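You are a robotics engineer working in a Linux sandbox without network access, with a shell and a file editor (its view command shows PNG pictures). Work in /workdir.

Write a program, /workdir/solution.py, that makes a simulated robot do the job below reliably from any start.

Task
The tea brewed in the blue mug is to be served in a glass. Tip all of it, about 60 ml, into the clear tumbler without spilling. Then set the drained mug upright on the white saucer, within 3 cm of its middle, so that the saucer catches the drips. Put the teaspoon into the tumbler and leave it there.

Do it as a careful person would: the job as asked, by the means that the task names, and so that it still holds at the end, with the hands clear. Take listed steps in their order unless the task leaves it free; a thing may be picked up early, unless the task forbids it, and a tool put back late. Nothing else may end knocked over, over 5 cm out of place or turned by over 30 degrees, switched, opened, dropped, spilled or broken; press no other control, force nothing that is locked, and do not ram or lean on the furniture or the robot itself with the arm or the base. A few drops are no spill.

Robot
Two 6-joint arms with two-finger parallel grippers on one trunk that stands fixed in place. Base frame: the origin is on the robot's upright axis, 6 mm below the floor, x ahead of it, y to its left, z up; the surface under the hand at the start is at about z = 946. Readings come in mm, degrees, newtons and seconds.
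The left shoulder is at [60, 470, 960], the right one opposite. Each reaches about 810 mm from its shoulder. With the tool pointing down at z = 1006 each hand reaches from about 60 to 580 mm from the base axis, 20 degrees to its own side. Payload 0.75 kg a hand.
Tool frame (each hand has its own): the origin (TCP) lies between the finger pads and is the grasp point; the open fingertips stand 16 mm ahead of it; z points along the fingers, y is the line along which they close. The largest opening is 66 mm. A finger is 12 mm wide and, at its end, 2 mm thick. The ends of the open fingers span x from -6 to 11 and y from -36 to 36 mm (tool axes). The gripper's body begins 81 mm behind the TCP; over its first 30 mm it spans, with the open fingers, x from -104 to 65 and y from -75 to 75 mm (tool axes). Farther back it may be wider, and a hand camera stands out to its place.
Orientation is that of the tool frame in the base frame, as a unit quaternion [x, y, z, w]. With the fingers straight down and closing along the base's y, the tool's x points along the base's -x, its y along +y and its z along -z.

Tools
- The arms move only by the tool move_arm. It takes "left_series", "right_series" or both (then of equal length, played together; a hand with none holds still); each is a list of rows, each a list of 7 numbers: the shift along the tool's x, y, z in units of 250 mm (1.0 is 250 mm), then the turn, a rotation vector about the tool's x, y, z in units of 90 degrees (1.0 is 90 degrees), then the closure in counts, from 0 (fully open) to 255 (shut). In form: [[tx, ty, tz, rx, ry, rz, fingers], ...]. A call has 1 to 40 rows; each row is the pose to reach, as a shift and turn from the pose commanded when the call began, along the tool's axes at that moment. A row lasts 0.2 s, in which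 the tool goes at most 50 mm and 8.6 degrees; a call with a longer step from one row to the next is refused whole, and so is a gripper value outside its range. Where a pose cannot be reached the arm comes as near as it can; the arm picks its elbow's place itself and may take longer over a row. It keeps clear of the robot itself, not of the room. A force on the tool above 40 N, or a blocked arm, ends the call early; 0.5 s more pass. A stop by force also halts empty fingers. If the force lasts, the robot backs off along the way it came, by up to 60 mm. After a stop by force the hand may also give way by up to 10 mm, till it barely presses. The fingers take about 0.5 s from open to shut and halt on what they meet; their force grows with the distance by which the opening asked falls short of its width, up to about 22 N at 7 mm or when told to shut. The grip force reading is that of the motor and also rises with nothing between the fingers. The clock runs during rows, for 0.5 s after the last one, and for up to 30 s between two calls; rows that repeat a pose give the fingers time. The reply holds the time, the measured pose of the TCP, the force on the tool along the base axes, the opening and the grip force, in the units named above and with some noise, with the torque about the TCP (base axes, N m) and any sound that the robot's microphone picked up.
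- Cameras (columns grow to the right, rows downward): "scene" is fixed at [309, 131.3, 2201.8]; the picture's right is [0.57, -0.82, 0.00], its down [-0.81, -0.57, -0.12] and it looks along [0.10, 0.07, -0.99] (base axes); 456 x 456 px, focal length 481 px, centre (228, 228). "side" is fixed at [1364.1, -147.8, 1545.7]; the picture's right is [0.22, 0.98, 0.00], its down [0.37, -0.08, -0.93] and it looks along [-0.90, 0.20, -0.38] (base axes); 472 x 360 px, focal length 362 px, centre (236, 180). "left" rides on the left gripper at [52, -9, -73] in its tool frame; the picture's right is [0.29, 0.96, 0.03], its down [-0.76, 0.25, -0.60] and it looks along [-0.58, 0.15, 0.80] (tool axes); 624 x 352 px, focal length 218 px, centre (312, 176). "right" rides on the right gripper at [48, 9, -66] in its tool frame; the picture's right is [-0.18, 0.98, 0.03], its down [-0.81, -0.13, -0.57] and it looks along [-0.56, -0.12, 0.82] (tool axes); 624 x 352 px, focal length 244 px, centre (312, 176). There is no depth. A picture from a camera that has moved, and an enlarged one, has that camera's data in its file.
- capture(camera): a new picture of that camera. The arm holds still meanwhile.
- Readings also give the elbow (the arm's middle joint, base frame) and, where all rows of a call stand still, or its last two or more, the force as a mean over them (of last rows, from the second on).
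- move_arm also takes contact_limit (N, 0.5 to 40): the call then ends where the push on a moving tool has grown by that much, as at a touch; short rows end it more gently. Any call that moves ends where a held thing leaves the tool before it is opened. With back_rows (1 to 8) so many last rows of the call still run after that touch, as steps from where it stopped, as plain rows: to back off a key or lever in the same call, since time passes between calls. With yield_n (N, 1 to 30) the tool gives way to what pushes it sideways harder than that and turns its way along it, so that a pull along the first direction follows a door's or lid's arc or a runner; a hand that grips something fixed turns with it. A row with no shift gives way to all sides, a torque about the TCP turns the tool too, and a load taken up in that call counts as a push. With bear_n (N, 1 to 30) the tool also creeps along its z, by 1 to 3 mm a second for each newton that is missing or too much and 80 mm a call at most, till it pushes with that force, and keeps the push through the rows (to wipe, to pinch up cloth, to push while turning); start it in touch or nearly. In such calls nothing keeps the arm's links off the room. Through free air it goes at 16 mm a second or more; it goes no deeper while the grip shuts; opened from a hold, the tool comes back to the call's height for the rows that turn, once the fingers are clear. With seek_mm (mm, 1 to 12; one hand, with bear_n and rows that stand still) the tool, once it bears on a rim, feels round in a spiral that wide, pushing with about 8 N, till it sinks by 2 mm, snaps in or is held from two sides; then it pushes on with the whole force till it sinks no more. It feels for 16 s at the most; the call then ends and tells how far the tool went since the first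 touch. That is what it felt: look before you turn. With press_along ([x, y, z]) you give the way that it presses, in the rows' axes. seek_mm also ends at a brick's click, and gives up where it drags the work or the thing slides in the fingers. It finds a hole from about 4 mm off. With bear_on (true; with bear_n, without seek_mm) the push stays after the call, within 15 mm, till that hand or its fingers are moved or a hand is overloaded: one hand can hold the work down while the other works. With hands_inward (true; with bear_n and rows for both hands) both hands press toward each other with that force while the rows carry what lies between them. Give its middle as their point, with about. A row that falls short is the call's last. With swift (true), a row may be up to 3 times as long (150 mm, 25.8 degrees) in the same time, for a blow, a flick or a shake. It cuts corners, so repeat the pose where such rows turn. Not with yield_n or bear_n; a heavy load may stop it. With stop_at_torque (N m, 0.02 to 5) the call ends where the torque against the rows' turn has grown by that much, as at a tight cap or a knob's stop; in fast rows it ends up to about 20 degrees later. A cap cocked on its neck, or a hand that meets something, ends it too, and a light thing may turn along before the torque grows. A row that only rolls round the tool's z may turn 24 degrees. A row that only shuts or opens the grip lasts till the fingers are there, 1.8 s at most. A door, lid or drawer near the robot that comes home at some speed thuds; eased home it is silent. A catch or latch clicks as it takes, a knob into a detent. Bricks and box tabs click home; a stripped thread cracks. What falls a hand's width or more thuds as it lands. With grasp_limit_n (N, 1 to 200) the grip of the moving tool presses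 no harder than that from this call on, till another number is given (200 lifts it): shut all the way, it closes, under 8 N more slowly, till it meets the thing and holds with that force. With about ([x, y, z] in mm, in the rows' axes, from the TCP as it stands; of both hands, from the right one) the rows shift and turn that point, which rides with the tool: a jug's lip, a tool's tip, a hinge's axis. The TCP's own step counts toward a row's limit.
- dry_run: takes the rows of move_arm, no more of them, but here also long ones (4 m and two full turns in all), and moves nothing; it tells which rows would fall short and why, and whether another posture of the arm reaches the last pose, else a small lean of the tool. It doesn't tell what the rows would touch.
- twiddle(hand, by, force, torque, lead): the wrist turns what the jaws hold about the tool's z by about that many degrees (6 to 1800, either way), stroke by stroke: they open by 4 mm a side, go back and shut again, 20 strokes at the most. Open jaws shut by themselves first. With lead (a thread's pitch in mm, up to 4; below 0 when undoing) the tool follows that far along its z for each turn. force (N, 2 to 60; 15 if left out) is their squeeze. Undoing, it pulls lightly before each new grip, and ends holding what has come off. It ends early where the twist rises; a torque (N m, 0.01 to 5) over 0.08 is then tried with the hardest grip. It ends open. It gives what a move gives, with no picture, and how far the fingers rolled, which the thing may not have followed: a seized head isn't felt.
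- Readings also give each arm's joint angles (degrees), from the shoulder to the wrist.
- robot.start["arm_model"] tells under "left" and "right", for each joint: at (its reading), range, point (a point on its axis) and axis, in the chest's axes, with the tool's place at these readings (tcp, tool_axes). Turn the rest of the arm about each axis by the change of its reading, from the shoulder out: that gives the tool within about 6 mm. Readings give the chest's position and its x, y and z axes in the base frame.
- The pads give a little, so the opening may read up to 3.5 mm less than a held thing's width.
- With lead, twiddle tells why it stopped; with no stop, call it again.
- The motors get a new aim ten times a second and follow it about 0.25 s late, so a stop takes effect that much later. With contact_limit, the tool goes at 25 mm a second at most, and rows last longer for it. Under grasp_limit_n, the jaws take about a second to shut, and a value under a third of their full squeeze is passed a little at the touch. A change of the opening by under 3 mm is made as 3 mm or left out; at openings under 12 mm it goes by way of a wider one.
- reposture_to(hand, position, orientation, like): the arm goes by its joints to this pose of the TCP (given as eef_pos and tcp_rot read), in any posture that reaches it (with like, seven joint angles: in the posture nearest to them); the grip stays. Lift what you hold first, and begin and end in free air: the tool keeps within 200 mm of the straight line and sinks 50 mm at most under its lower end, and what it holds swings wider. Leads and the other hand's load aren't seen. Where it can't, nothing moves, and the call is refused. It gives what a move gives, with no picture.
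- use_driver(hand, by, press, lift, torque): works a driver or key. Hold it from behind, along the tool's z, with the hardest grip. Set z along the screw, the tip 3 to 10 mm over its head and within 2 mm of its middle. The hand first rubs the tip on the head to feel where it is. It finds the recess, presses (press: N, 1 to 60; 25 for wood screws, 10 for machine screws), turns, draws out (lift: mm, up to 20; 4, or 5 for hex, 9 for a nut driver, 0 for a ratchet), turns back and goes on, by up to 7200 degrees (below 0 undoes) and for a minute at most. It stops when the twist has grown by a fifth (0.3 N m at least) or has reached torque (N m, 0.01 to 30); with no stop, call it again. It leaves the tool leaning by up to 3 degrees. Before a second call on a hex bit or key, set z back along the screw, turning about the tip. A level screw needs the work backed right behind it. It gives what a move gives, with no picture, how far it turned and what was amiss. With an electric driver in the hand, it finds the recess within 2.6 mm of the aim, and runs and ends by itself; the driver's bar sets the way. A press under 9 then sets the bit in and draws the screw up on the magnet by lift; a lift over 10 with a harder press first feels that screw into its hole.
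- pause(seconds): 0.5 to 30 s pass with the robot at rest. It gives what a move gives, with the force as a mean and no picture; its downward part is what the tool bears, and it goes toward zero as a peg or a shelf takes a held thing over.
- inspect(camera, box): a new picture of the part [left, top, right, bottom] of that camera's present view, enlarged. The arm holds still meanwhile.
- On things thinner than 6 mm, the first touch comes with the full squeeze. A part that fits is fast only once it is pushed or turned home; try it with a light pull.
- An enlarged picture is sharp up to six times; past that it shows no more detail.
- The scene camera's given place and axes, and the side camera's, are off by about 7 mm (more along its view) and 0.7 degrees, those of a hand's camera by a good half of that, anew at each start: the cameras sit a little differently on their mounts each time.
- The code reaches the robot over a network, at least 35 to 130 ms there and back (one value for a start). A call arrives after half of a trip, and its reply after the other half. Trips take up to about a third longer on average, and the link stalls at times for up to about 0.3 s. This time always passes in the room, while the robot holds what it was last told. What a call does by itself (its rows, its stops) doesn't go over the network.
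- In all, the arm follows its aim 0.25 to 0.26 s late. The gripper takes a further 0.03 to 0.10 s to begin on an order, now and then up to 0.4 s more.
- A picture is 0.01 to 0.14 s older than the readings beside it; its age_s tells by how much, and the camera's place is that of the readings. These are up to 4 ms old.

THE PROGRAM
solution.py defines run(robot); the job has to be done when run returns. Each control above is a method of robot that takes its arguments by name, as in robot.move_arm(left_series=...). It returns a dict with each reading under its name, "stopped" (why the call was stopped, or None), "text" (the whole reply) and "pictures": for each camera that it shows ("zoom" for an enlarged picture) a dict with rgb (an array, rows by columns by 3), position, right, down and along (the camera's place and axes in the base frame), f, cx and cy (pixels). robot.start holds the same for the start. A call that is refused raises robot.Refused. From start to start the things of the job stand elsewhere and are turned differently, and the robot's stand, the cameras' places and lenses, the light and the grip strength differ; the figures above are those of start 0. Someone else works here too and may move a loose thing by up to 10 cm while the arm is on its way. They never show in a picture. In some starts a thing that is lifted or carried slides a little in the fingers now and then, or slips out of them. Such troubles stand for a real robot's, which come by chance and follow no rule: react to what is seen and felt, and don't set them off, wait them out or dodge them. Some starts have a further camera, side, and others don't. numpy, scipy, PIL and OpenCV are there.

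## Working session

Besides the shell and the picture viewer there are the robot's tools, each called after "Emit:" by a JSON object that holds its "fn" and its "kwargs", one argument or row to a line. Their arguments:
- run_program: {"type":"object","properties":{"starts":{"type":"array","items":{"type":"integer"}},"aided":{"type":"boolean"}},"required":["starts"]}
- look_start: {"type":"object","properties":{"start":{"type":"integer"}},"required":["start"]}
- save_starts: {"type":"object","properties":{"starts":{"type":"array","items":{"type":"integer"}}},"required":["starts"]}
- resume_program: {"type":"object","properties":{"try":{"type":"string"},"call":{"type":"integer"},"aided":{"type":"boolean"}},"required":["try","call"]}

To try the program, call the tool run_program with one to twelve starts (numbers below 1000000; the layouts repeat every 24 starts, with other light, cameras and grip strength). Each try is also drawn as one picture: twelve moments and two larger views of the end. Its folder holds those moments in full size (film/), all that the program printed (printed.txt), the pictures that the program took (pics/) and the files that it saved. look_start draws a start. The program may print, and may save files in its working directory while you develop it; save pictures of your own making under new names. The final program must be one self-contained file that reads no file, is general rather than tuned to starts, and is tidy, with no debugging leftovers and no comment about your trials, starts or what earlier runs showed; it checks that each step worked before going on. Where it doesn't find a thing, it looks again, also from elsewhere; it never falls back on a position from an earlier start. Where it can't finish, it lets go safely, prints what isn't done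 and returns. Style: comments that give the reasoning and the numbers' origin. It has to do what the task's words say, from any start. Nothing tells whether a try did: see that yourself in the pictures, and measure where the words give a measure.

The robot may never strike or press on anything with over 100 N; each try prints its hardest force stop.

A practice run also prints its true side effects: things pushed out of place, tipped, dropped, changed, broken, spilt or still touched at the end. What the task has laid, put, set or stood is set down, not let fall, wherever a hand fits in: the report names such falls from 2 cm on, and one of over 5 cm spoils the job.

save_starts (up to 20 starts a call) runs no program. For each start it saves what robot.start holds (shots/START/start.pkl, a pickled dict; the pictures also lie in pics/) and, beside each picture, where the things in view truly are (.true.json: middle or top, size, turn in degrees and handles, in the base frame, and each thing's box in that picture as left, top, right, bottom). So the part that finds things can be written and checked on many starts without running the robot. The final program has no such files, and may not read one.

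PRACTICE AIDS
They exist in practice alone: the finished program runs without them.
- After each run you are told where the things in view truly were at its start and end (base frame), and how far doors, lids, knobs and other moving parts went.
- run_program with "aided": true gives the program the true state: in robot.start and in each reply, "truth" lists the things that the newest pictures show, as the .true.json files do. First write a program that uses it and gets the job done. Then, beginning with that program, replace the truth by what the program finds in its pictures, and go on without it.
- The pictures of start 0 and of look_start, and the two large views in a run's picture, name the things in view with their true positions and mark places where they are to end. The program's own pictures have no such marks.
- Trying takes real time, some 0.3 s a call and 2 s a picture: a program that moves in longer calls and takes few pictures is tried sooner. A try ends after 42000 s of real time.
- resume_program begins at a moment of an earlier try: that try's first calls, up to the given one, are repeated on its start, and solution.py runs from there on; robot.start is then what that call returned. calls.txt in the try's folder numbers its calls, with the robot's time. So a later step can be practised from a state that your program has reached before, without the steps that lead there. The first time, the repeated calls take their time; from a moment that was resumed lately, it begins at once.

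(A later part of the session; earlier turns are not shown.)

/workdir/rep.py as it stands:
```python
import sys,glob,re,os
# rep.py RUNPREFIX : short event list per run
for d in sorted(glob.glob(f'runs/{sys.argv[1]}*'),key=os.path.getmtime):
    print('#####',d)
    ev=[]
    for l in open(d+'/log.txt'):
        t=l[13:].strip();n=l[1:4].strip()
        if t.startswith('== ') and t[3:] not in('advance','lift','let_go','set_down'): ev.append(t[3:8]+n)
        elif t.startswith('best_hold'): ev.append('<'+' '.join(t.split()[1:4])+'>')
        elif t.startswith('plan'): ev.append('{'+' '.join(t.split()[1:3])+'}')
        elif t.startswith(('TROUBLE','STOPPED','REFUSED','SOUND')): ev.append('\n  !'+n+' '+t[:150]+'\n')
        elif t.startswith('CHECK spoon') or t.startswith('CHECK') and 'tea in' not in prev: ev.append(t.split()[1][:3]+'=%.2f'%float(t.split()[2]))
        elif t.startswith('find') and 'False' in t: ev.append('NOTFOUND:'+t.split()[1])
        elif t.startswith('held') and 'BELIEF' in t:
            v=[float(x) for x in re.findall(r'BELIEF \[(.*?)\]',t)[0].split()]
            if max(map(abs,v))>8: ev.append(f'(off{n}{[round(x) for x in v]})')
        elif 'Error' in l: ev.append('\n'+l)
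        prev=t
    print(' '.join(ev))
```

Emit:
{"fn": "run_program", "kwargs": {
  "starts": [0,1,2,4,6],
  "aided": true
}}

```text
start 0: the program ran to its end; ended at 226 s after 199 calls; force stops 0; side effects: none; picture: runs/022_start0/film.png
truly, at the start (base frame, mm): blue mug middle [664.0, 326.0, 993.0], turned -98.0 degrees; tumbler middle [542.0, 256.0, 992.0], turned 122.0 degrees; saucer middle [340.0, 102.0, 956.0], turned -80.0 degrees; teaspoon middle [582.0, 553.0, 953.0], turned -98.0 degrees; bamboo trivet middle [413.0, -156.0, 950.0], turned -112.0 degrees
truly, at the end (base frame, mm): blue mug middle [340.0, 81.0, 999.0], turned -109.0 degrees; tumbler middle [525.0, 247.0, 992.0], turned 126.0 degrees; saucer middle [340.0, 102.0, 956.0], turned -80.0 degrees; teaspoon middle [539.0, 244.0, 1013.0], turned -174.0 degrees; bamboo trivet middle [413.0, -156.0, 950.0], turned -112.0 degrees
truly, parts that move: near cable flap turns from 0 (shut) to 100 (open) degrees: -0 at the start, -0 to -0 on the way, -0 at the end; far cable flap turns from 0 (shut) to 100 (open) degrees: -0 at the start, -0 to -0 on the way, -0 at the end
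Trouble: the mug has slipped out of the jaws
Trouble: the left arm stopped in row 1 (left hand): the held thing left the tool; the commanded pose is now the measured one
Done.
clock 225.1 calls 199

start 1: the program ran to its end; ended at 246 s after 217 calls; force stops 0; side effects: none; picture: runs/022_start1/film.png
truly, at the start (base frame, mm): blue mug middle [544.0, -25.0, 979.0], turned -78.0 degrees; tumbler middle [537.0, 158.0, 978.0], turned 82.0 degrees; saucer middle [358.0, -39.0, 942.0], turned 72.0 degrees; teaspoon middle [517.0, 267.0, 939.0], turned -131.0 degrees; bamboo trivet middle [412.0, -430.0, 936.0], turned -69.0 degrees; milk jug middle [601.0, 636.0, 982.0], turned 132.0 degrees
truly, at the end (base frame, mm): blue mug middle [337.0, -38.0, 986.0], turned -171.0 degrees; tumbler middle [537.0, 158.0, 978.0], turned 82.0 degrees; saucer middle [358.0, -39.0, 942.0], turned 72.0 degrees; teaspoon middle [550.0, 160.0, 1000.0], turned 172.0 degrees; bamboo trivet middle [412.0, -430.0, 936.0], turned -69.0 degrees; milk jug middle [601.0, 636.0, 982.0], turned 132.0 degrees
truly, parts that move: near cable flap turns from 0 (shut) to 100 (open) degrees: -0 at the start, -0 to -0 on the way, -0 at the end; far cable flap turns from 0 (shut) to 100 (open) degrees: -0 at the start, -0 to -0 on the way, -0 at the end
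Done.
clock 245.4 calls 217

start 2: the program ran to its end; ended at 215 s after 175 calls; force stops 0; side effects: none; picture: runs/022_start2/film.png
truly, at the start (base frame, mm): blue mug middle [721.0, -164.0, 989.0], turned -91.0 degrees; tumbler middle [469.0, 118.0, 988.0], turned 150.0 degrees; saucer middle [582.0, -173.0, 952.0], turned -177.0 degrees; teaspoon middle [535.0, 309.0, 949.0], turned -180.0 degrees; bamboo trivet middle [428.0, -533.0, 946.0], turned -137.0 degrees
truly, at the end (base frame, mm): blue mug middle [584.0, -194.0, 995.0], turned -94.0 degrees; tumbler middle [469.0, 118.0, 988.0], turned 150.0 degrees; saucer middle [582.0, -173.0, 952.0], turned -177.0 degrees; teaspoon middle [470.0, 105.0, 1009.0], turned 92.0 degrees; bamboo trivet middle [428.0, -533.0, 946.0], turned -137.0 degrees
truly, parts that move: near cable flap turns from 0 (shut) to 100 (open) degrees: -0 at the start, -0 to -0 on the way, -0 at the end; far cable flap turns from 0 (shut) to 100 (open) degrees: -0 at the start, -0 to -0 on the way, -0 at the end
Done.
clock 214.1 calls 175

start 4: the program ran to its end; ended at 146 s after 123 calls; force stops 0; side effects: none; picture: runs/022_start4/film.png
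truly, at the start (base frame, mm): blue mug middle [671.0, 583.0, 994.0], turned -58.0 degrees; tumbler middle [492.0, 705.0, 993.0], turned 11.0 degrees; saucer middle [569.0, 471.0, 957.0], turned 127.0 degrees; teaspoon middle [343.0, 845.0, 954.0], turned -82.0 degrees
truly, at the end (base frame, mm): blue mug middle [579.0, 456.0, 1000.0], turned -65.0 degrees; tumbler middle [479.0, 683.0, 993.0], turned 14.0 degrees; saucer middle [569.0, 471.0, 957.0], turned 127.0 degrees; teaspoon middle [485.0, 694.0, 1014.0], turned -117.0 degrees
truly, parts that move: near cable flap turns from 0 (shut) to 100 (open) degrees: -0 at the start, -0 to -0 on the way, -0 at the end; far cable flap turns from 0 (shut) to 100 (open) degrees: -0 at the start, -0 to -0 on the way, -0 at the end
Done.
clock 145.9 calls 123

start 6: the program ran to its end; ended at 232 s after 193 calls; force stops 0; side effects: none; picture: runs/022_start6/film.png
truly, at the start (base frame, mm): blue mug middle [665.0, -438.0, 981.0], turned -92.0 degrees; tumbler middle [492.0, -361.0, 979.0], turned 13.0 degrees; saucer middle [392.0, -550.0, 943.0], turned 10.0 degrees; teaspoon middle [374.0, -224.0, 941.0], turned -172.0 degrees; milk jug middle [646.0, 307.0, 983.0], turned 123.0 degrees
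truly, at the end (base frame, mm): blue mug middle [402.0, -569.0, 987.0], turned -78.0 degrees; tumbler middle [492.0, -361.0, 979.0], turned 13.0 degrees; saucer middle [392.0, -550.0, 943.0], turned 10.0 degrees; teaspoon middle [499.0, -350.0, 1001.0], turned -132.0 degrees; milk jug middle [646.0, 307.0, 983.0], turned 123.0 degrees
truly, parts that move: near cable flap turns from 0 (shut) to 100 (open) degrees: -0 at the start, -0 to -0 on the way, -0 at the end; far cable flap turns from 0 (shut) to 100 (open) degrees: -0 at the start, -0 to -0 on the way, -0 at the end
Trouble: the right hand does not see the spoon where it should be
Done.
clock 231.5 calls 193
```

```bash
cd /workdir && wc -l src/* && python3 rep.py 022
```

```text
  150 src/p1_base.py
  355 src/p2_vision.py
  316 src/p3_arm.py
  170 src/p4_table.py
  309 src/p5_plan.py
  428 src/p6_job.py
 1728 total
##### runs/022_start4
surve0 <0.94 left 1> take6 {0.22 1.0} pour31 tea=-0.24 {0.11 1.0} stand47 (off48[-3, 8, -4]) surve68 <3.27 left 1> <1.61 left 1> take74 {2.1 1.0} put_i104 (off106[-10, -21, -20]) (off108[-9, -16, -20]) (off109[-7, -31, -31]) (off111[1, -14, -26]) surve118 spo=0.60 leave123
##### runs/022_start2
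surve0 <5.41 right 1> <4.33 right 1> take6 (off27[8, 4, 0]) (off28[9, 4, -1]) {1.16 1.0} pour32 tea=0.29 {0.17 1.0} stand48 surve69 <5.56 left 1> <1.39 left 1> take75 {inf 1.0} {1.26 0.0} put_a104 surve120 <1.46 left 1> take126 {1.11 1.0} put_i156 surve170 spo=0.63 leave175
##### runs/022_start6
surve0 <1.69 right -1> take6 {3.06 1.0} {3.36 0.0} pour30 tea=0.31 {2.47 0.5} stand46 (off51[8, 7, 1]) surve67 <3.2 right 1> <1.22 right 1> take73 
  !84 TROUBLE in take the right hand does not see the spoon where it should be
 surve88 <6.17 right 1> <1.7 right 1> take94 {inf 1.0} {1.57 0.0} put_a122 surve138 <2.04 right 1> take144 {1.0 1.0} (off174[0, -3, 11]) put_i174 (off175[-1, -3, 11]) (off176[3, -5, 12]) (off178[3, -5, 12]) (off179[1, -2, 11]) (off181[1, 0, 11]) surve188 spo=0.62 leave193
##### runs/022_start0
surve0 <inf None> <2.49 left 1> take6 
  !26 TROUBLE in carry the mug has slipped out of the jaws
 recov26 
  !27 STOPPED move_arm stopped in row 1 (left hand): the held thing left the tool; the commanded pose is now the measured one
 surve29 <inf None> <2.51 left 1> take35 (off57[18, 8, -6]) {0.41 1.0} put_a59 surve76 <0.49 left 1> take82 {0.88 1.0} pour106 tea=0.39 {1.81 0.5} (off122[9, 2, 2]) stand122 (off123[9, 2, 2]) (off124[14, 2, 2]) (off126[14, 2, 3]) (off127[16, 3, 3]) surve144 <2.73 left 1> take150 {1.41 1.0} put_i180 (off182[-16, -27, -11]) (off184[-17, -26, -12]) (off185[-25, -28, -15]) (off187[-8, -18, -13]) surve194 spo=0.50 leave199
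##### runs/022_start1
surve0 <inf None> <2.45 right 1> take6 {inf 1.0} {2.03 1.0} put_a28 surve46 <0.72 left 1> take52 (off72[12, 9, 1]) {5.35 1.0} {0.53 1.0} put_a74 surve92 <0.51 left 1> take98 {2.05 1.0} pour123 tea=0.29 {0.24 1.0} stand139 surve160 <1.91 left 1> take166 {0.91 1.0} put_i198 (off203[-9, 0, -1]) (off205[-9, 0, -1]) surve212 spo=0.60 leave217
```

```bash
cd /workdir && cat src/p1_base* src/p3_arm*
```

```text
"""Serve the tea: tip the blue mug into the tumbler, stand it on the saucer, put the spoon in the glass.

The overhead camera defines the world: each thing is found there by fitting its outline.
The arms' readings are several degrees off, so each arm keeps an estimate of its own errors,
which every look at a known thing improves. The mug is wider than the jaws and is taken as a
person would take it, with one finger through the handle. Moves are planned on a model of the
arm; where no single grip does a step, the thing is first set down in a better place.

Lengths are in mm and angles in degrees. A pose is a 4 x 4 matrix in the base frame.
"""
import itertools
from collections import namedtuple
from operator import itemgetter

import cv2
import numpy as np
from scipy.spatial.transform import Rotation

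# ---------------------------------------------------------------- the things
# Measured on enlarged pictures. Each thing's frame has its origin on the table under its axis;
# x points to the mug's handle and to the spoon's bowl.
MUG_R, MUG_FOOT_R, MUG_H = 40.0, 37.6, 95.0
# Middle line of the handle as (distance from the axis, height), and its half thickness and width.
HANDLE = np.array([(41, 75), (46, 80), (54, 82), (63.3, 77), (70, 67.6), (72.5, 57.6), (70, 44.8),
                   (62.3, 32), (53.3, 22), (42.2, 16.3)], float)
HANDLE_HALF = (4.1, 6.9)
GLASS_R, GLASS_H, GLASS_FLOOR = 39.8, 92.0, 6.0
SAUCER_R, SAUCER_H, SAUCER_FLOOR = 74.9, 19.0, 6.0
# The spoon from the handle's end to the bowl's tip: (x, half width, height of its edge).
SPOON = np.array([(-70, 0.5, 3), (-69, 2.6, 3), (-66, 4.1, 3), (-55, 4.2, 2.5), (-40, 3.9, 4.5),
                  (-20, 3.1, 7), (0, 2.3, 10), (16, 2.1, 13), (23, 3, 13.5), (26, 7.3, 12.5),
                  (31, 11.3, 12), (38, 13.6, 11.5), (46, 14.3, 11), (54, 13, 10.5), (61, 10.3, 10),
                  (66.5, 6.6, 9.5), (69.2, 3, 9), (70, 0.5, 9)], float)
SPOON_HALF = 70.0

# ---------------------------------------------------------------- the gripper
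OPENING = 66.0                      # widest opening, from the robot's data
TIP = np.array([2.8, 0.0, 16.0])    # middle between the fingertips in the tool frame, likewise

# The world's heights are counted so that the table lies here, near its height in the base frame.
# How high the overhead camera and each arm really stand above it is measured in every run.
TABLE = 940.0

UP = np.array([0.0, 0.0, 1.0])


class Trouble(Exception):
    """A step did not work; the text says what was seen or felt."""


# ---------------------------------------------------------------- geometry
def unit(v):
    return v / np.maximum(np.linalg.norm(v, axis=-1, keepdims=True), 1e-9)


def wrap(angle):
    return (angle + 180.0) % 360.0 - 180.0


def heading(angle):
    """Level unit vector(s) at that angle from x."""
    a = np.radians(angle)
    return np.stack([np.cos(a), np.sin(a), np.zeros_like(a)], -1)


def bearing(v):
    return np.degrees(np.arctan2(v[..., 1], v[..., 0]))


def shift(x=0.0, y=0.0, z=0.0):
    pose = np.eye(4)
    pose[:3, 3] = x, y, z
    return pose


def turn(axis, angle):
    """Pose(s) turned about axis 'x', 'y' or 'z'."""
    a = np.radians(angle)
    i, j = {'x': (1, 2), 'y': (2, 0), 'z': (0, 1)}[axis]
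    pose = np.zeros(np.shape(a) + (4, 4)) + np.eye(4)
    pose[..., i, i] = pose[..., j, j] = np.cos(a)
    pose[..., j, i] = np.sin(a)
    pose[..., i, j] = -np.sin(a)
    return pose


def standing(place, yaw=0.0):
    return shift(*place) @ turn('z', yaw)


def upright(pose):
    return standing(pose[:3, 3], bearing(pose[:3, 0] - np.cross(UP, pose[:3, 1])))


def placed(pose, at):
    """The pose, turned as it is, at the place of another."""
    return shift(*(at[:3, 3] - pose[:3, 3])) @ pose


def apply(pose, points):
    return points @ np.swapaxes(pose[..., :3, :3], -1, -2) + pose[..., None, :3, 3]


def nudged(pose, twist):
    """The pose shifted by twist[:3] and turned about its own origin by twist[3:] (base axes)."""
    out = pose.copy()
    out[:3, 3] += twist[:3]
    out[:3, :3] = Rotation.from_rotvec(twist[3:], degrees=True).as_matrix() @ pose[:3, :3]
    return out


def twist_between(a, b):
    """The twist for which nudged(a, twist) is b."""
    spin = Rotation.from_matrix(b[:3, :3] @ a[:3, :3].T).as_rotvec(degrees=True)
    return np.concatenate([b[:3, 3] - a[:3, 3], spin])


def tilt_of(pose):
    return np.degrees(np.arccos(np.clip(pose[..., 2, 2], -1, 1)))


def apart(a, b):
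    """Level distance between two poses."""
    return float(np.linalg.norm(a[:2, 3] - b[:2, 3]))


def sampled(poses, step, swing):
    """Straight moves through the poses, cut into steps of at most `step` mm and `swing` degrees."""
    out = [poses[0][None]]
    for a, b in zip(poses, poses[1:]):
        twist = twist_between(a, b)
        n = int(max(np.linalg.norm(twist[:3]) / step, np.linalg.norm(twist[3:]) / swing)) + 1
        parts = np.arange(1, n + 1)[:, None] / n * twist
        leg = np.tile(a, (n, 1, 1))
        leg[:, :3, 3] += parts[:, :3]
        leg[:, :3, :3] = Rotation.from_rotvec(parts[:, 3:], degrees=True).as_matrix() @ a[:3, :3]
        out.append(leg)
    return np.concatenate(out)


def resampled(line, n):
    """n points evenly spread along a polyline."""
    run = np.concatenate([[0], np.cumsum(np.linalg.norm(np.diff(line, axis=0), axis=1))])
    return np.stack([np.interp(np.linspace(0, run[-1], n), run, c) for c in line.T], 1)


inv = np.linalg.inv
first = itemgetter(0)


# ---------------------------------------------------------------- the arms
# Link lengths, and the angle by which the upper arm is cranked, from the robot's arm model.
UPPER_ARM, FOREARM, HAND, CRANK = 305.9, 300.0, 200.0, 11.23
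FIRM = 200.0                    # as a limit of the squeeze, this lifts it
MOVING = [0, 1, 3, 4, 5, 6]     # the readings list seven joints, of which the third is fixed


def forward(q):
    """Poses of elbow, wrist and tool, counted from the shoulder."""
    elbow = turn('z', q[0]) @ turn('y', q[1] + CRANK) @ shift(z=UPPER_ARM)
    wrist = elbow @ turn('y', q[2] - CRANK) @ shift(z=FOREARM)
    return elbow, wrist, wrist @ turn('z', q[3]) @ turn('y', q[4]) @ turn('z', q[5]) @ shift(z=HAND)


def inverse(tool, branch):
    """Joint angles for tool pose(s) counted from the shoulder, with the elbow up and the wrist bent
    to the side that branch (1 or -1) names. Out of reach, the elbow comes out straight."""
    wrist = tool[..., :3, 3] - HAND * tool[..., :3, 2]
    cosine = (np.sum(wrist ** 2, -1) - UPPER_ARM ** 2 - FOREARM ** 2) / (2 * UPPER_ARM * FOREARM)
    bend = np.arccos(np.clip(cosine, -1, 1))
    lean = (np.arctan2(np.hypot(wrist[..., 0], wrist[..., 1]), wrist[..., 2])
            - np.arctan2(FOREARM * np.sin(bend), UPPER_ARM + FOREARM * np.cos(bend)))
    m = turn('y', -np.degrees(lean + bend)) @ turn('z', -bearing(wrist)) @ tool
    q = np.stack([np.radians(bearing(wrist)), lean, bend,
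                  np.arctan2(branch * m[..., 1, 2], branch * m[..., 0, 2]),
                  branch * np.arccos(np.clip(m[..., 2, 2], -1, 1)),
                  np.arctan2(branch * m[..., 2, 1], -branch * m[..., 2, 0])], -1)
    return np.degrees(q) + (0, -CRANK, CRANK, 0, 0, 0)


def sag(q, load):
    """Degrees by which shoulder and elbow give way: each link's weight times its lever, with the
    factors taken from the readings. load is the share of the mug's weight that hangs on the hand."""
    lean, pitch, roll, bend = np.radians([q[..., 1] + CRANK, q[..., 1] + q[..., 2], q[..., 3], q[..., 4]])
    elbow = UPPER_ARM * np.sin(lean)
    wrist = elbow + FOREARM * np.sin(pitch)
    tool = wrist + HAND * (np.cos(bend) * np.sin(pitch) + np.sin(bend) * np.cos(roll) * np.cos(pitch))
    return np.array([1.42 * elbow + 1.63 * wrist + (0.85 + 1.25 * load) * tool,
                     (0.9 + 1.1 * load) * (tool - elbow)]) / 1000


def hand_balls(opening):
    """Balls (x, y, z, radius) in the tool frame that cover fingers, rails, camera, motor and bracket."""
    balls = [(TIP[0] + a * x, side * (opening / 2 + y), TIP[2] - s, r) for a in (-1, 1) for side in (-1, 1)
             for s, x, y, r in ((6, 3, 1, 3), (17, 5, 4, 5), (30, 7, 7, 7), (45, 10, 12, 9), (64, 15, 15, 12))]
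    balls += [(x, y, -90, 17) for x in (-8, 8) for y in (-62, -40, -15, 15, 40, 62)]
    balls += [(55, y, -81, 16) for y in (-14, 0, 14)]
    balls += [(0, 0, z, 36) for z in (-125, -160, -200)]
    return np.array(balls + [(-45, 0, -125, 24), (-78, 0, -115, 32), (-78, 0, -140, 32)], float)


class Arm:
    """One arm, moved in world poses.

    Two errors stand between a command and the tool. The soft joints stop short of their aim; that
    shows in the readings and is made up for in `follow`. And the tool is not where the readings
    put it; that is estimated from pictures (`learn`). The estimate, `error`, holds an offset on each
    joint, a shift of the whole arm against the overhead camera's world, and the twist by which a
    held thing has slid in the fingers.
    """

    # Waist, shoulder and elbow stay this many degrees behind their aim, whichever way they move.
    FRICTION = np.array([0.15, 1.15, 0.55])

    def __init__(self, robot, side):
        self.robot, self.side = robot, side
        model = robot.start['arm_model'][side]
        self.shoulder = np.add(robot.start['chest position'], model['point'][1])
        # The left arm counts its three rolling joints the other way round.
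        self.signs = np.where([1, 0, 0, 1, 0, 1], np.sign(model['axis'][0][2]), 1)
        self.error = np.zeros(15)
        # The robot's data give 2 to 6 degrees at the hand, and some 15 mm for the overhead camera.
        self.doubt = np.diag(np.array([0.8, 0.8, 0.8, 2.5, 2.5, 2.5, 12, 12, 8] + [1] * 6) ** 2)
        self.opening, self.squeeze = OPENING, FIRM
        self.load, self.cargo = 0.0, np.zeros((0, 4))   # cargo: balls that cover the held thing
        self.strength = 2.73            # the sag at which the shoulder's motor can no longer raise the arm
        self.sense = np.zeros(3)        # the way in which each big joint moved last
        self.droop = np.zeros(3)        # what the sag formula misses in each big joint
        self.trim = np.zeros(3)         # where the wrist's play puts the TCP
        self.q = np.array(model['at'])[MOVING] * self.signs
        self.read(robot.start)
        self.command = self.reading
        self.rest = self.pose
        self.way_back = None            # the stations up to free air; None while the arm is at rest
        self.mount = self.find_mount(robot.start['pictures'][side])

    def read(self, reply):
        self.reading = shift(*reply[self.side + '_eef_pos'])
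        self.reading[:3, :3] = Rotation.from_quat(reply[self.side + '_tcp_rot']).as_matrix()
        self.branch = 1 if reply[self.side + '_joint angles'][5] >= 0 else -1
        q = inverse(shift(*-self.shoulder) @ self.reading, self.branch)
        # The errors change with the posture, so the doubt grows with each joint's travel.
        travel = np.abs(wrap(q - self.q))
        self.doubt[:6, :6] += np.diag(travel * np.repeat([0.004, 0.012], 3))
        self.doubt[6:9, 6:9] += np.eye(3) * min(travel.sum() / 10, 1)
        self.q = q
        self.width = reply[self.side + '_grip_width']

    def links(self, error):
        return shift(*(self.shoulder + error[6:9])) @ np.array(forward(self.q + error[:6]))

    @property
    def pose(self):
        """Where the tool is believed to be."""
        return self.links(self.error)[2]

    def bear(self, load):
        """Under the mug's weight the wrist gives by some degrees more than its readings show."""
        self.doubt[:6, :6] += abs(load - self.load) * np.diag([0, 0.3, 0.3, 2, 1.5, 4]) ** 2
        self.load, self.droop = load, np.zeros(3)

    def slip(self, error):
        return nudged(np.eye(4), error[9:])

    def allow_slip(self, sigma, anew=False):
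        """Widen the doubt in how the held thing sits."""
        if anew:
            self.error[9:], self.doubt[9:], self.doubt[:, 9:] = 0.0, 0.0, 0.0
        self.doubt[9:, 9:] += np.diag(np.square(sigma))

    def joints(self, poses, branch):
        """The joint readings that put the tool at these world poses."""
        return inverse(shift(*-(self.shoulder + self.error[6:9])) @ poses, branch) - self.error[:6]

    def pose_at(self, q):
        return shift(*(self.shoulder + self.error[6:9])) @ forward(q + self.error[:6])[2]

    def balls(self, fingers):
        """Balls that cover the arm as it stands, with or without the fingers and what they hold."""
        elbow, wrist, tool = self.links(self.error)
        hand = hand_balls(self.width)
        hand = np.vstack([hand, self.cargo]) if fingers else hand[hand[:, 3] > 12]
        limbs = resampled(np.array([self.shoulder, elbow[:3, 3], wrist[:3, 3]]), 24)
        return np.vstack([np.c_[apply(tool, hand[:, :3]), hand[:, 3]], np.c_[limbs, np.full(24, 38.0)]])

    # ------------------------------------------------------------ seeing
    def find_mount(self, picture):
        """The camera sits some 4 mm off its stated place; the open fingers in its picture tell where."""
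        view = View.of(picture)
        view.pose = inv(self.reading) @ view.pose
        look = (fingers_outline(self.width), 'dark', 0.15)
        guess = view.search(look, [shift(*(d * view.pose[:3, 2])) for d in range(-15, 16, 3)], 40, 2)[0][1]
        fit = view.fit(look, guess, [5, 5, 5, 0.01, 0.01, 0.01], 3)
        return inv(fit.pose) @ view.pose if fit.support > 0.5 else view.pose

    def view(self):
        view = View.of(self.robot.capture(camera=self.side)['pictures'][self.side])
        view.pose = self.mount
        for side in (-1, 1):
            # Behind the wedge a finger bulges, most of all toward the camera.
            wedge = finger_corners(side, self.width, 46)
            root = [(x, side * (self.width / 2 + y), z) for x, z in ((29, -48), (29, -60), (-22, -60))
                    for y in (4, 25)]
            for part in (wedge, np.vstack([wedge[4:], root])):
                cv2.fillConvexPoly(view.hidden, cv2.convexHull(view.project(part).astype(np.int32)), 1)
        view.hidden = cv2.dilate(view.hidden, np.ones((9, 9), np.uint8))
        view.pose = self.pose @ self.mount
        return view

    def scatter(self):
        """How far the TCP may be from where it is believed to be (one sigma, the worst way)."""
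        slope = np.stack([self.links(self.error + e)[2, :3, 3] - self.pose[:3, 3] for e in np.eye(15)], 1)
        return float(np.sqrt(np.linalg.eigvalsh(slope @ self.doubt @ slope.T)[-1]))

    def learn(self, expect, fit, view, sigma):
        """Kalman update of the arm's errors. expect(error) is the pose that the fit should have given.
        sigma is the doubt in it that has nothing to do with the arm; its distance from the camera
        comes from its size in the picture and is good to 1 % only."""
        now = expect(self.error)
        slope = np.stack([twist_between(now, expect(self.error + 0.01 * e)) / 0.01 for e in np.eye(15)], 1)
        depth = np.append(0.01 * (fit.pose - view.pose)[:3, 3], np.zeros(3))
        noise = np.diag(np.square(sigma)) + np.outer(depth, depth)
        weight = fit.information @ inv(np.eye(6) + noise @ fit.information)
        miss = twist_between(now, fit.pose)
        if miss @ weight @ inv(np.eye(6) + slope @ self.doubt @ slope.T @ weight) @ miss > 4 ** 2:
            # Four sigmas off: something has shifted, and the new picture counts for more than the old ones.
            self.doubt[6:9, 6:9] += 0.5 * np.outer(miss[:3], miss[:3]) * (self.cargo.size == 0)
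            self.doubt[9:, 9:] *= 4
        self.doubt = inv(inv(self.doubt) + slope.T @ weight @ slope)
        self.error = self.error + self.doubt @ slope.T @ weight @ miss

    # ------------------------------------------------------------ moving
    def aim(self, q):
        """The command that brings the readings to q. The wrist sags too, by under a degree."""
        ahead = self.sense * self.FRICTION - np.append(0, sag(q, self.load)) - self.droop
        aimed = forward(q + np.append(ahead, np.zeros(3)))[2]
        lift = (0.65 + 0.3 * self.load) * np.cross(aimed[:3, 2], UP)
        return nudged(aimed @ shift(z=-HAND), np.append(self.shoulder, lift)) @ shift(z=HAND)

    def send(self, commands):
        """Returns why the robot stopped, or None."""
        closure = int(round(255 * (1 - self.opening / OPENING)))
        rows = [(twist_between(np.eye(4), inv(self.command) @ c) / np.repeat([250, 90], 3)).tolist() + [closure]
                for c in commands]
        reply = self.robot.move_arm(grasp_limit_n=self.squeeze, **{self.side + '_series': rows})
        self.read(reply)
        self.command = commands[-1]
        if reply['stopped']:
            # Rows now count from a pose that the reply doesn't give. Naming one sets that right.
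            self.sense, self.command = np.zeros(3), self.reading
            self.reposture(self.q)
        return reply['stopped']

    def reposture(self, q):
        """Go by the joints. Returns whether the arm got there."""
        target = self.aim(q)
        try:
            reply = self.robot.reposture_to(
                hand=self.side, position=target[:3, 3].tolist(), like=np.insert(q * self.signs, 2, 0.0).tolist(),
                orientation=Rotation.from_matrix(target[:3, :3]).as_quat().tolist())
        except self.robot.Refused:
            return False
        self.read(reply)
        self.command = self.reading if reply['stopped'] else target
        return not reply['stopped']

    def follow(self, path, touching=False):
        """Play tool poses, one a row. Returns why the robot stopped, or None."""
        commands, last = [self.command], self.q
        for q in self.joints(shift(*-self.trim) @ path, self.branch):
            # A joint counts as moving the other way once it has gone 0.25 degrees back.
            self.sense = np.clip(self.sense + (q - last)[:3] / 0.125, -1, 1)
            # The less strength the shoulder has to spare, the fewer degrees it can rise in a row.
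            rise = max(2.4 * (self.strength + 0.15 - sag(q, self.load)[0]), 0.5)
            for between in np.linspace(q - wrap(q - last), q, int(max(last[1] - q[1], 0) / rise) + 2)[1:]:
                commands += list(sampled([commands[-1], self.aim(between)], 45, 8)[1:])
            last = q
        # A call takes 40 rows, and its turn has to stay short of half a revolution.
        commands = commands[1:]
        while commands:
            swings = [np.linalg.norm(twist_between(self.command, c)[3:]) for c in commands[:40]]
            n = next((k for k, swing in enumerate(swings) if swing > 160), len(swings))
            stopped = self.send(commands[:n])
            if stopped:
                return stopped
            commands = commands[n:]
        if not touching:
            self.droop += 0.5 * np.clip((self.q - last)[:3], -0.8, 0.8) * (np.abs(self.sense) == 1)
            play = HAND * (self.reading[:3, 2] - forward(np.append(self.q[:3], last[3:]))[2][:3, 2])
            self.trim += 0.7 * (np.clip(play, -5, 5) - self.trim)
        return None

    def go(self, poses, speed=100.0, spin=25.0, touching=False):
        """Move straight through the poses at that many mm and degrees a second."""
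        ahead = list(poses)
        # Friction alone can read as 40 N when the arm is stretched, so a first stop is followed by
        # a slower try. A real obstacle stops that one too.
        for pace in (1.0, 0.4):
            path = sampled([self.pose] + ahead, 0.2 * speed * pace, 0.2 * spin * pace)[1:]
            stopped = self.follow(path, touching)
            if not stopped:
                return
            if 'force' not in stopped:
                break
            here = self.pose
            ahead = list(path[np.argmin([np.linalg.norm(twist_between(here, p) * np.repeat([1, 3], 3))
                                         for p in path]):])
        raise Trouble(f'the {self.side} arm {stopped}')

    def settle(self, pose, within, speed=50.0):
        """Go to a pose in free air, and again while the readings are more than `within` mm off."""
        for _ in range(3):
            self.go([pose], speed)
            if np.linalg.norm(twist_between(self.pose, pose)[:3]) < within:
                return

    def touch_down(self, start):
        """Lower the tool from a pose till it, or what it holds, rests on something. The force
        reading drowns in friction, but the soft joints then stay behind, at about 0.5 N a mm."""
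        for depth in range(4, 49, 4):
            self.go([shift(z=-depth) @ start], 12.0, touching=True)
            if self.pose[2, 3] - start[2, 3] + depth > 5.0:
                # Stay there without pressing on.
                self.sense = np.zeros(3)
                self.send([self.aim(self.q)])
                return
        raise Trouble(f'the {self.side} hand met nothing on its way down')

    def wait(self, seconds):
        self.read(self.robot.pause(seconds=seconds))

    def set_opening(self, opening):
        self.opening = opening
        # A stop halts the fingers as well.
        if self.send([self.command] * 3):
            self.send([self.command] * 3)

    def swing_to(self, pose, branch):
        """Go by the joints, high above the table: only so can the wrist change to its other side."""
        q = self.joints(pose, branch)
        for share in (0.3, 0.5, 0.7, 1.0):
            self.sense = np.sign(q - self.q)[:3]
            self.droop, self.trim = np.zeros(3), np.zeros(3)
            if self.reposture(q):
                break
            # The robot may find a way from nearer by, so go part of it with the wrist on its present side.
            nearer = self.q + share * (q - self.q)
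            nearer[4] = self.branch * max(self.branch * nearer[4], 11)
            steps = np.linspace(self.q, nearer, int(np.abs(nearer - self.q).max() / 4) + 2)[1:]
            self.go([self.pose_at(step) for step in steps], 200.0, 35.0)
        if self.branch != branch:
            raise Trouble(f'the {self.side} wrist did not turn over')

    def retire(self):
        """Back out, slowly at first, and go to rest."""
        if self.way_back is None:
            return
        way, self.way_back = self.way_back, []
        if way:
            self.go(way[:1], 40.0)
            self.go(way)
            self.set_opening(OPENING)
        self.swing_to(self.rest, 1)
        self.way_back = None
```

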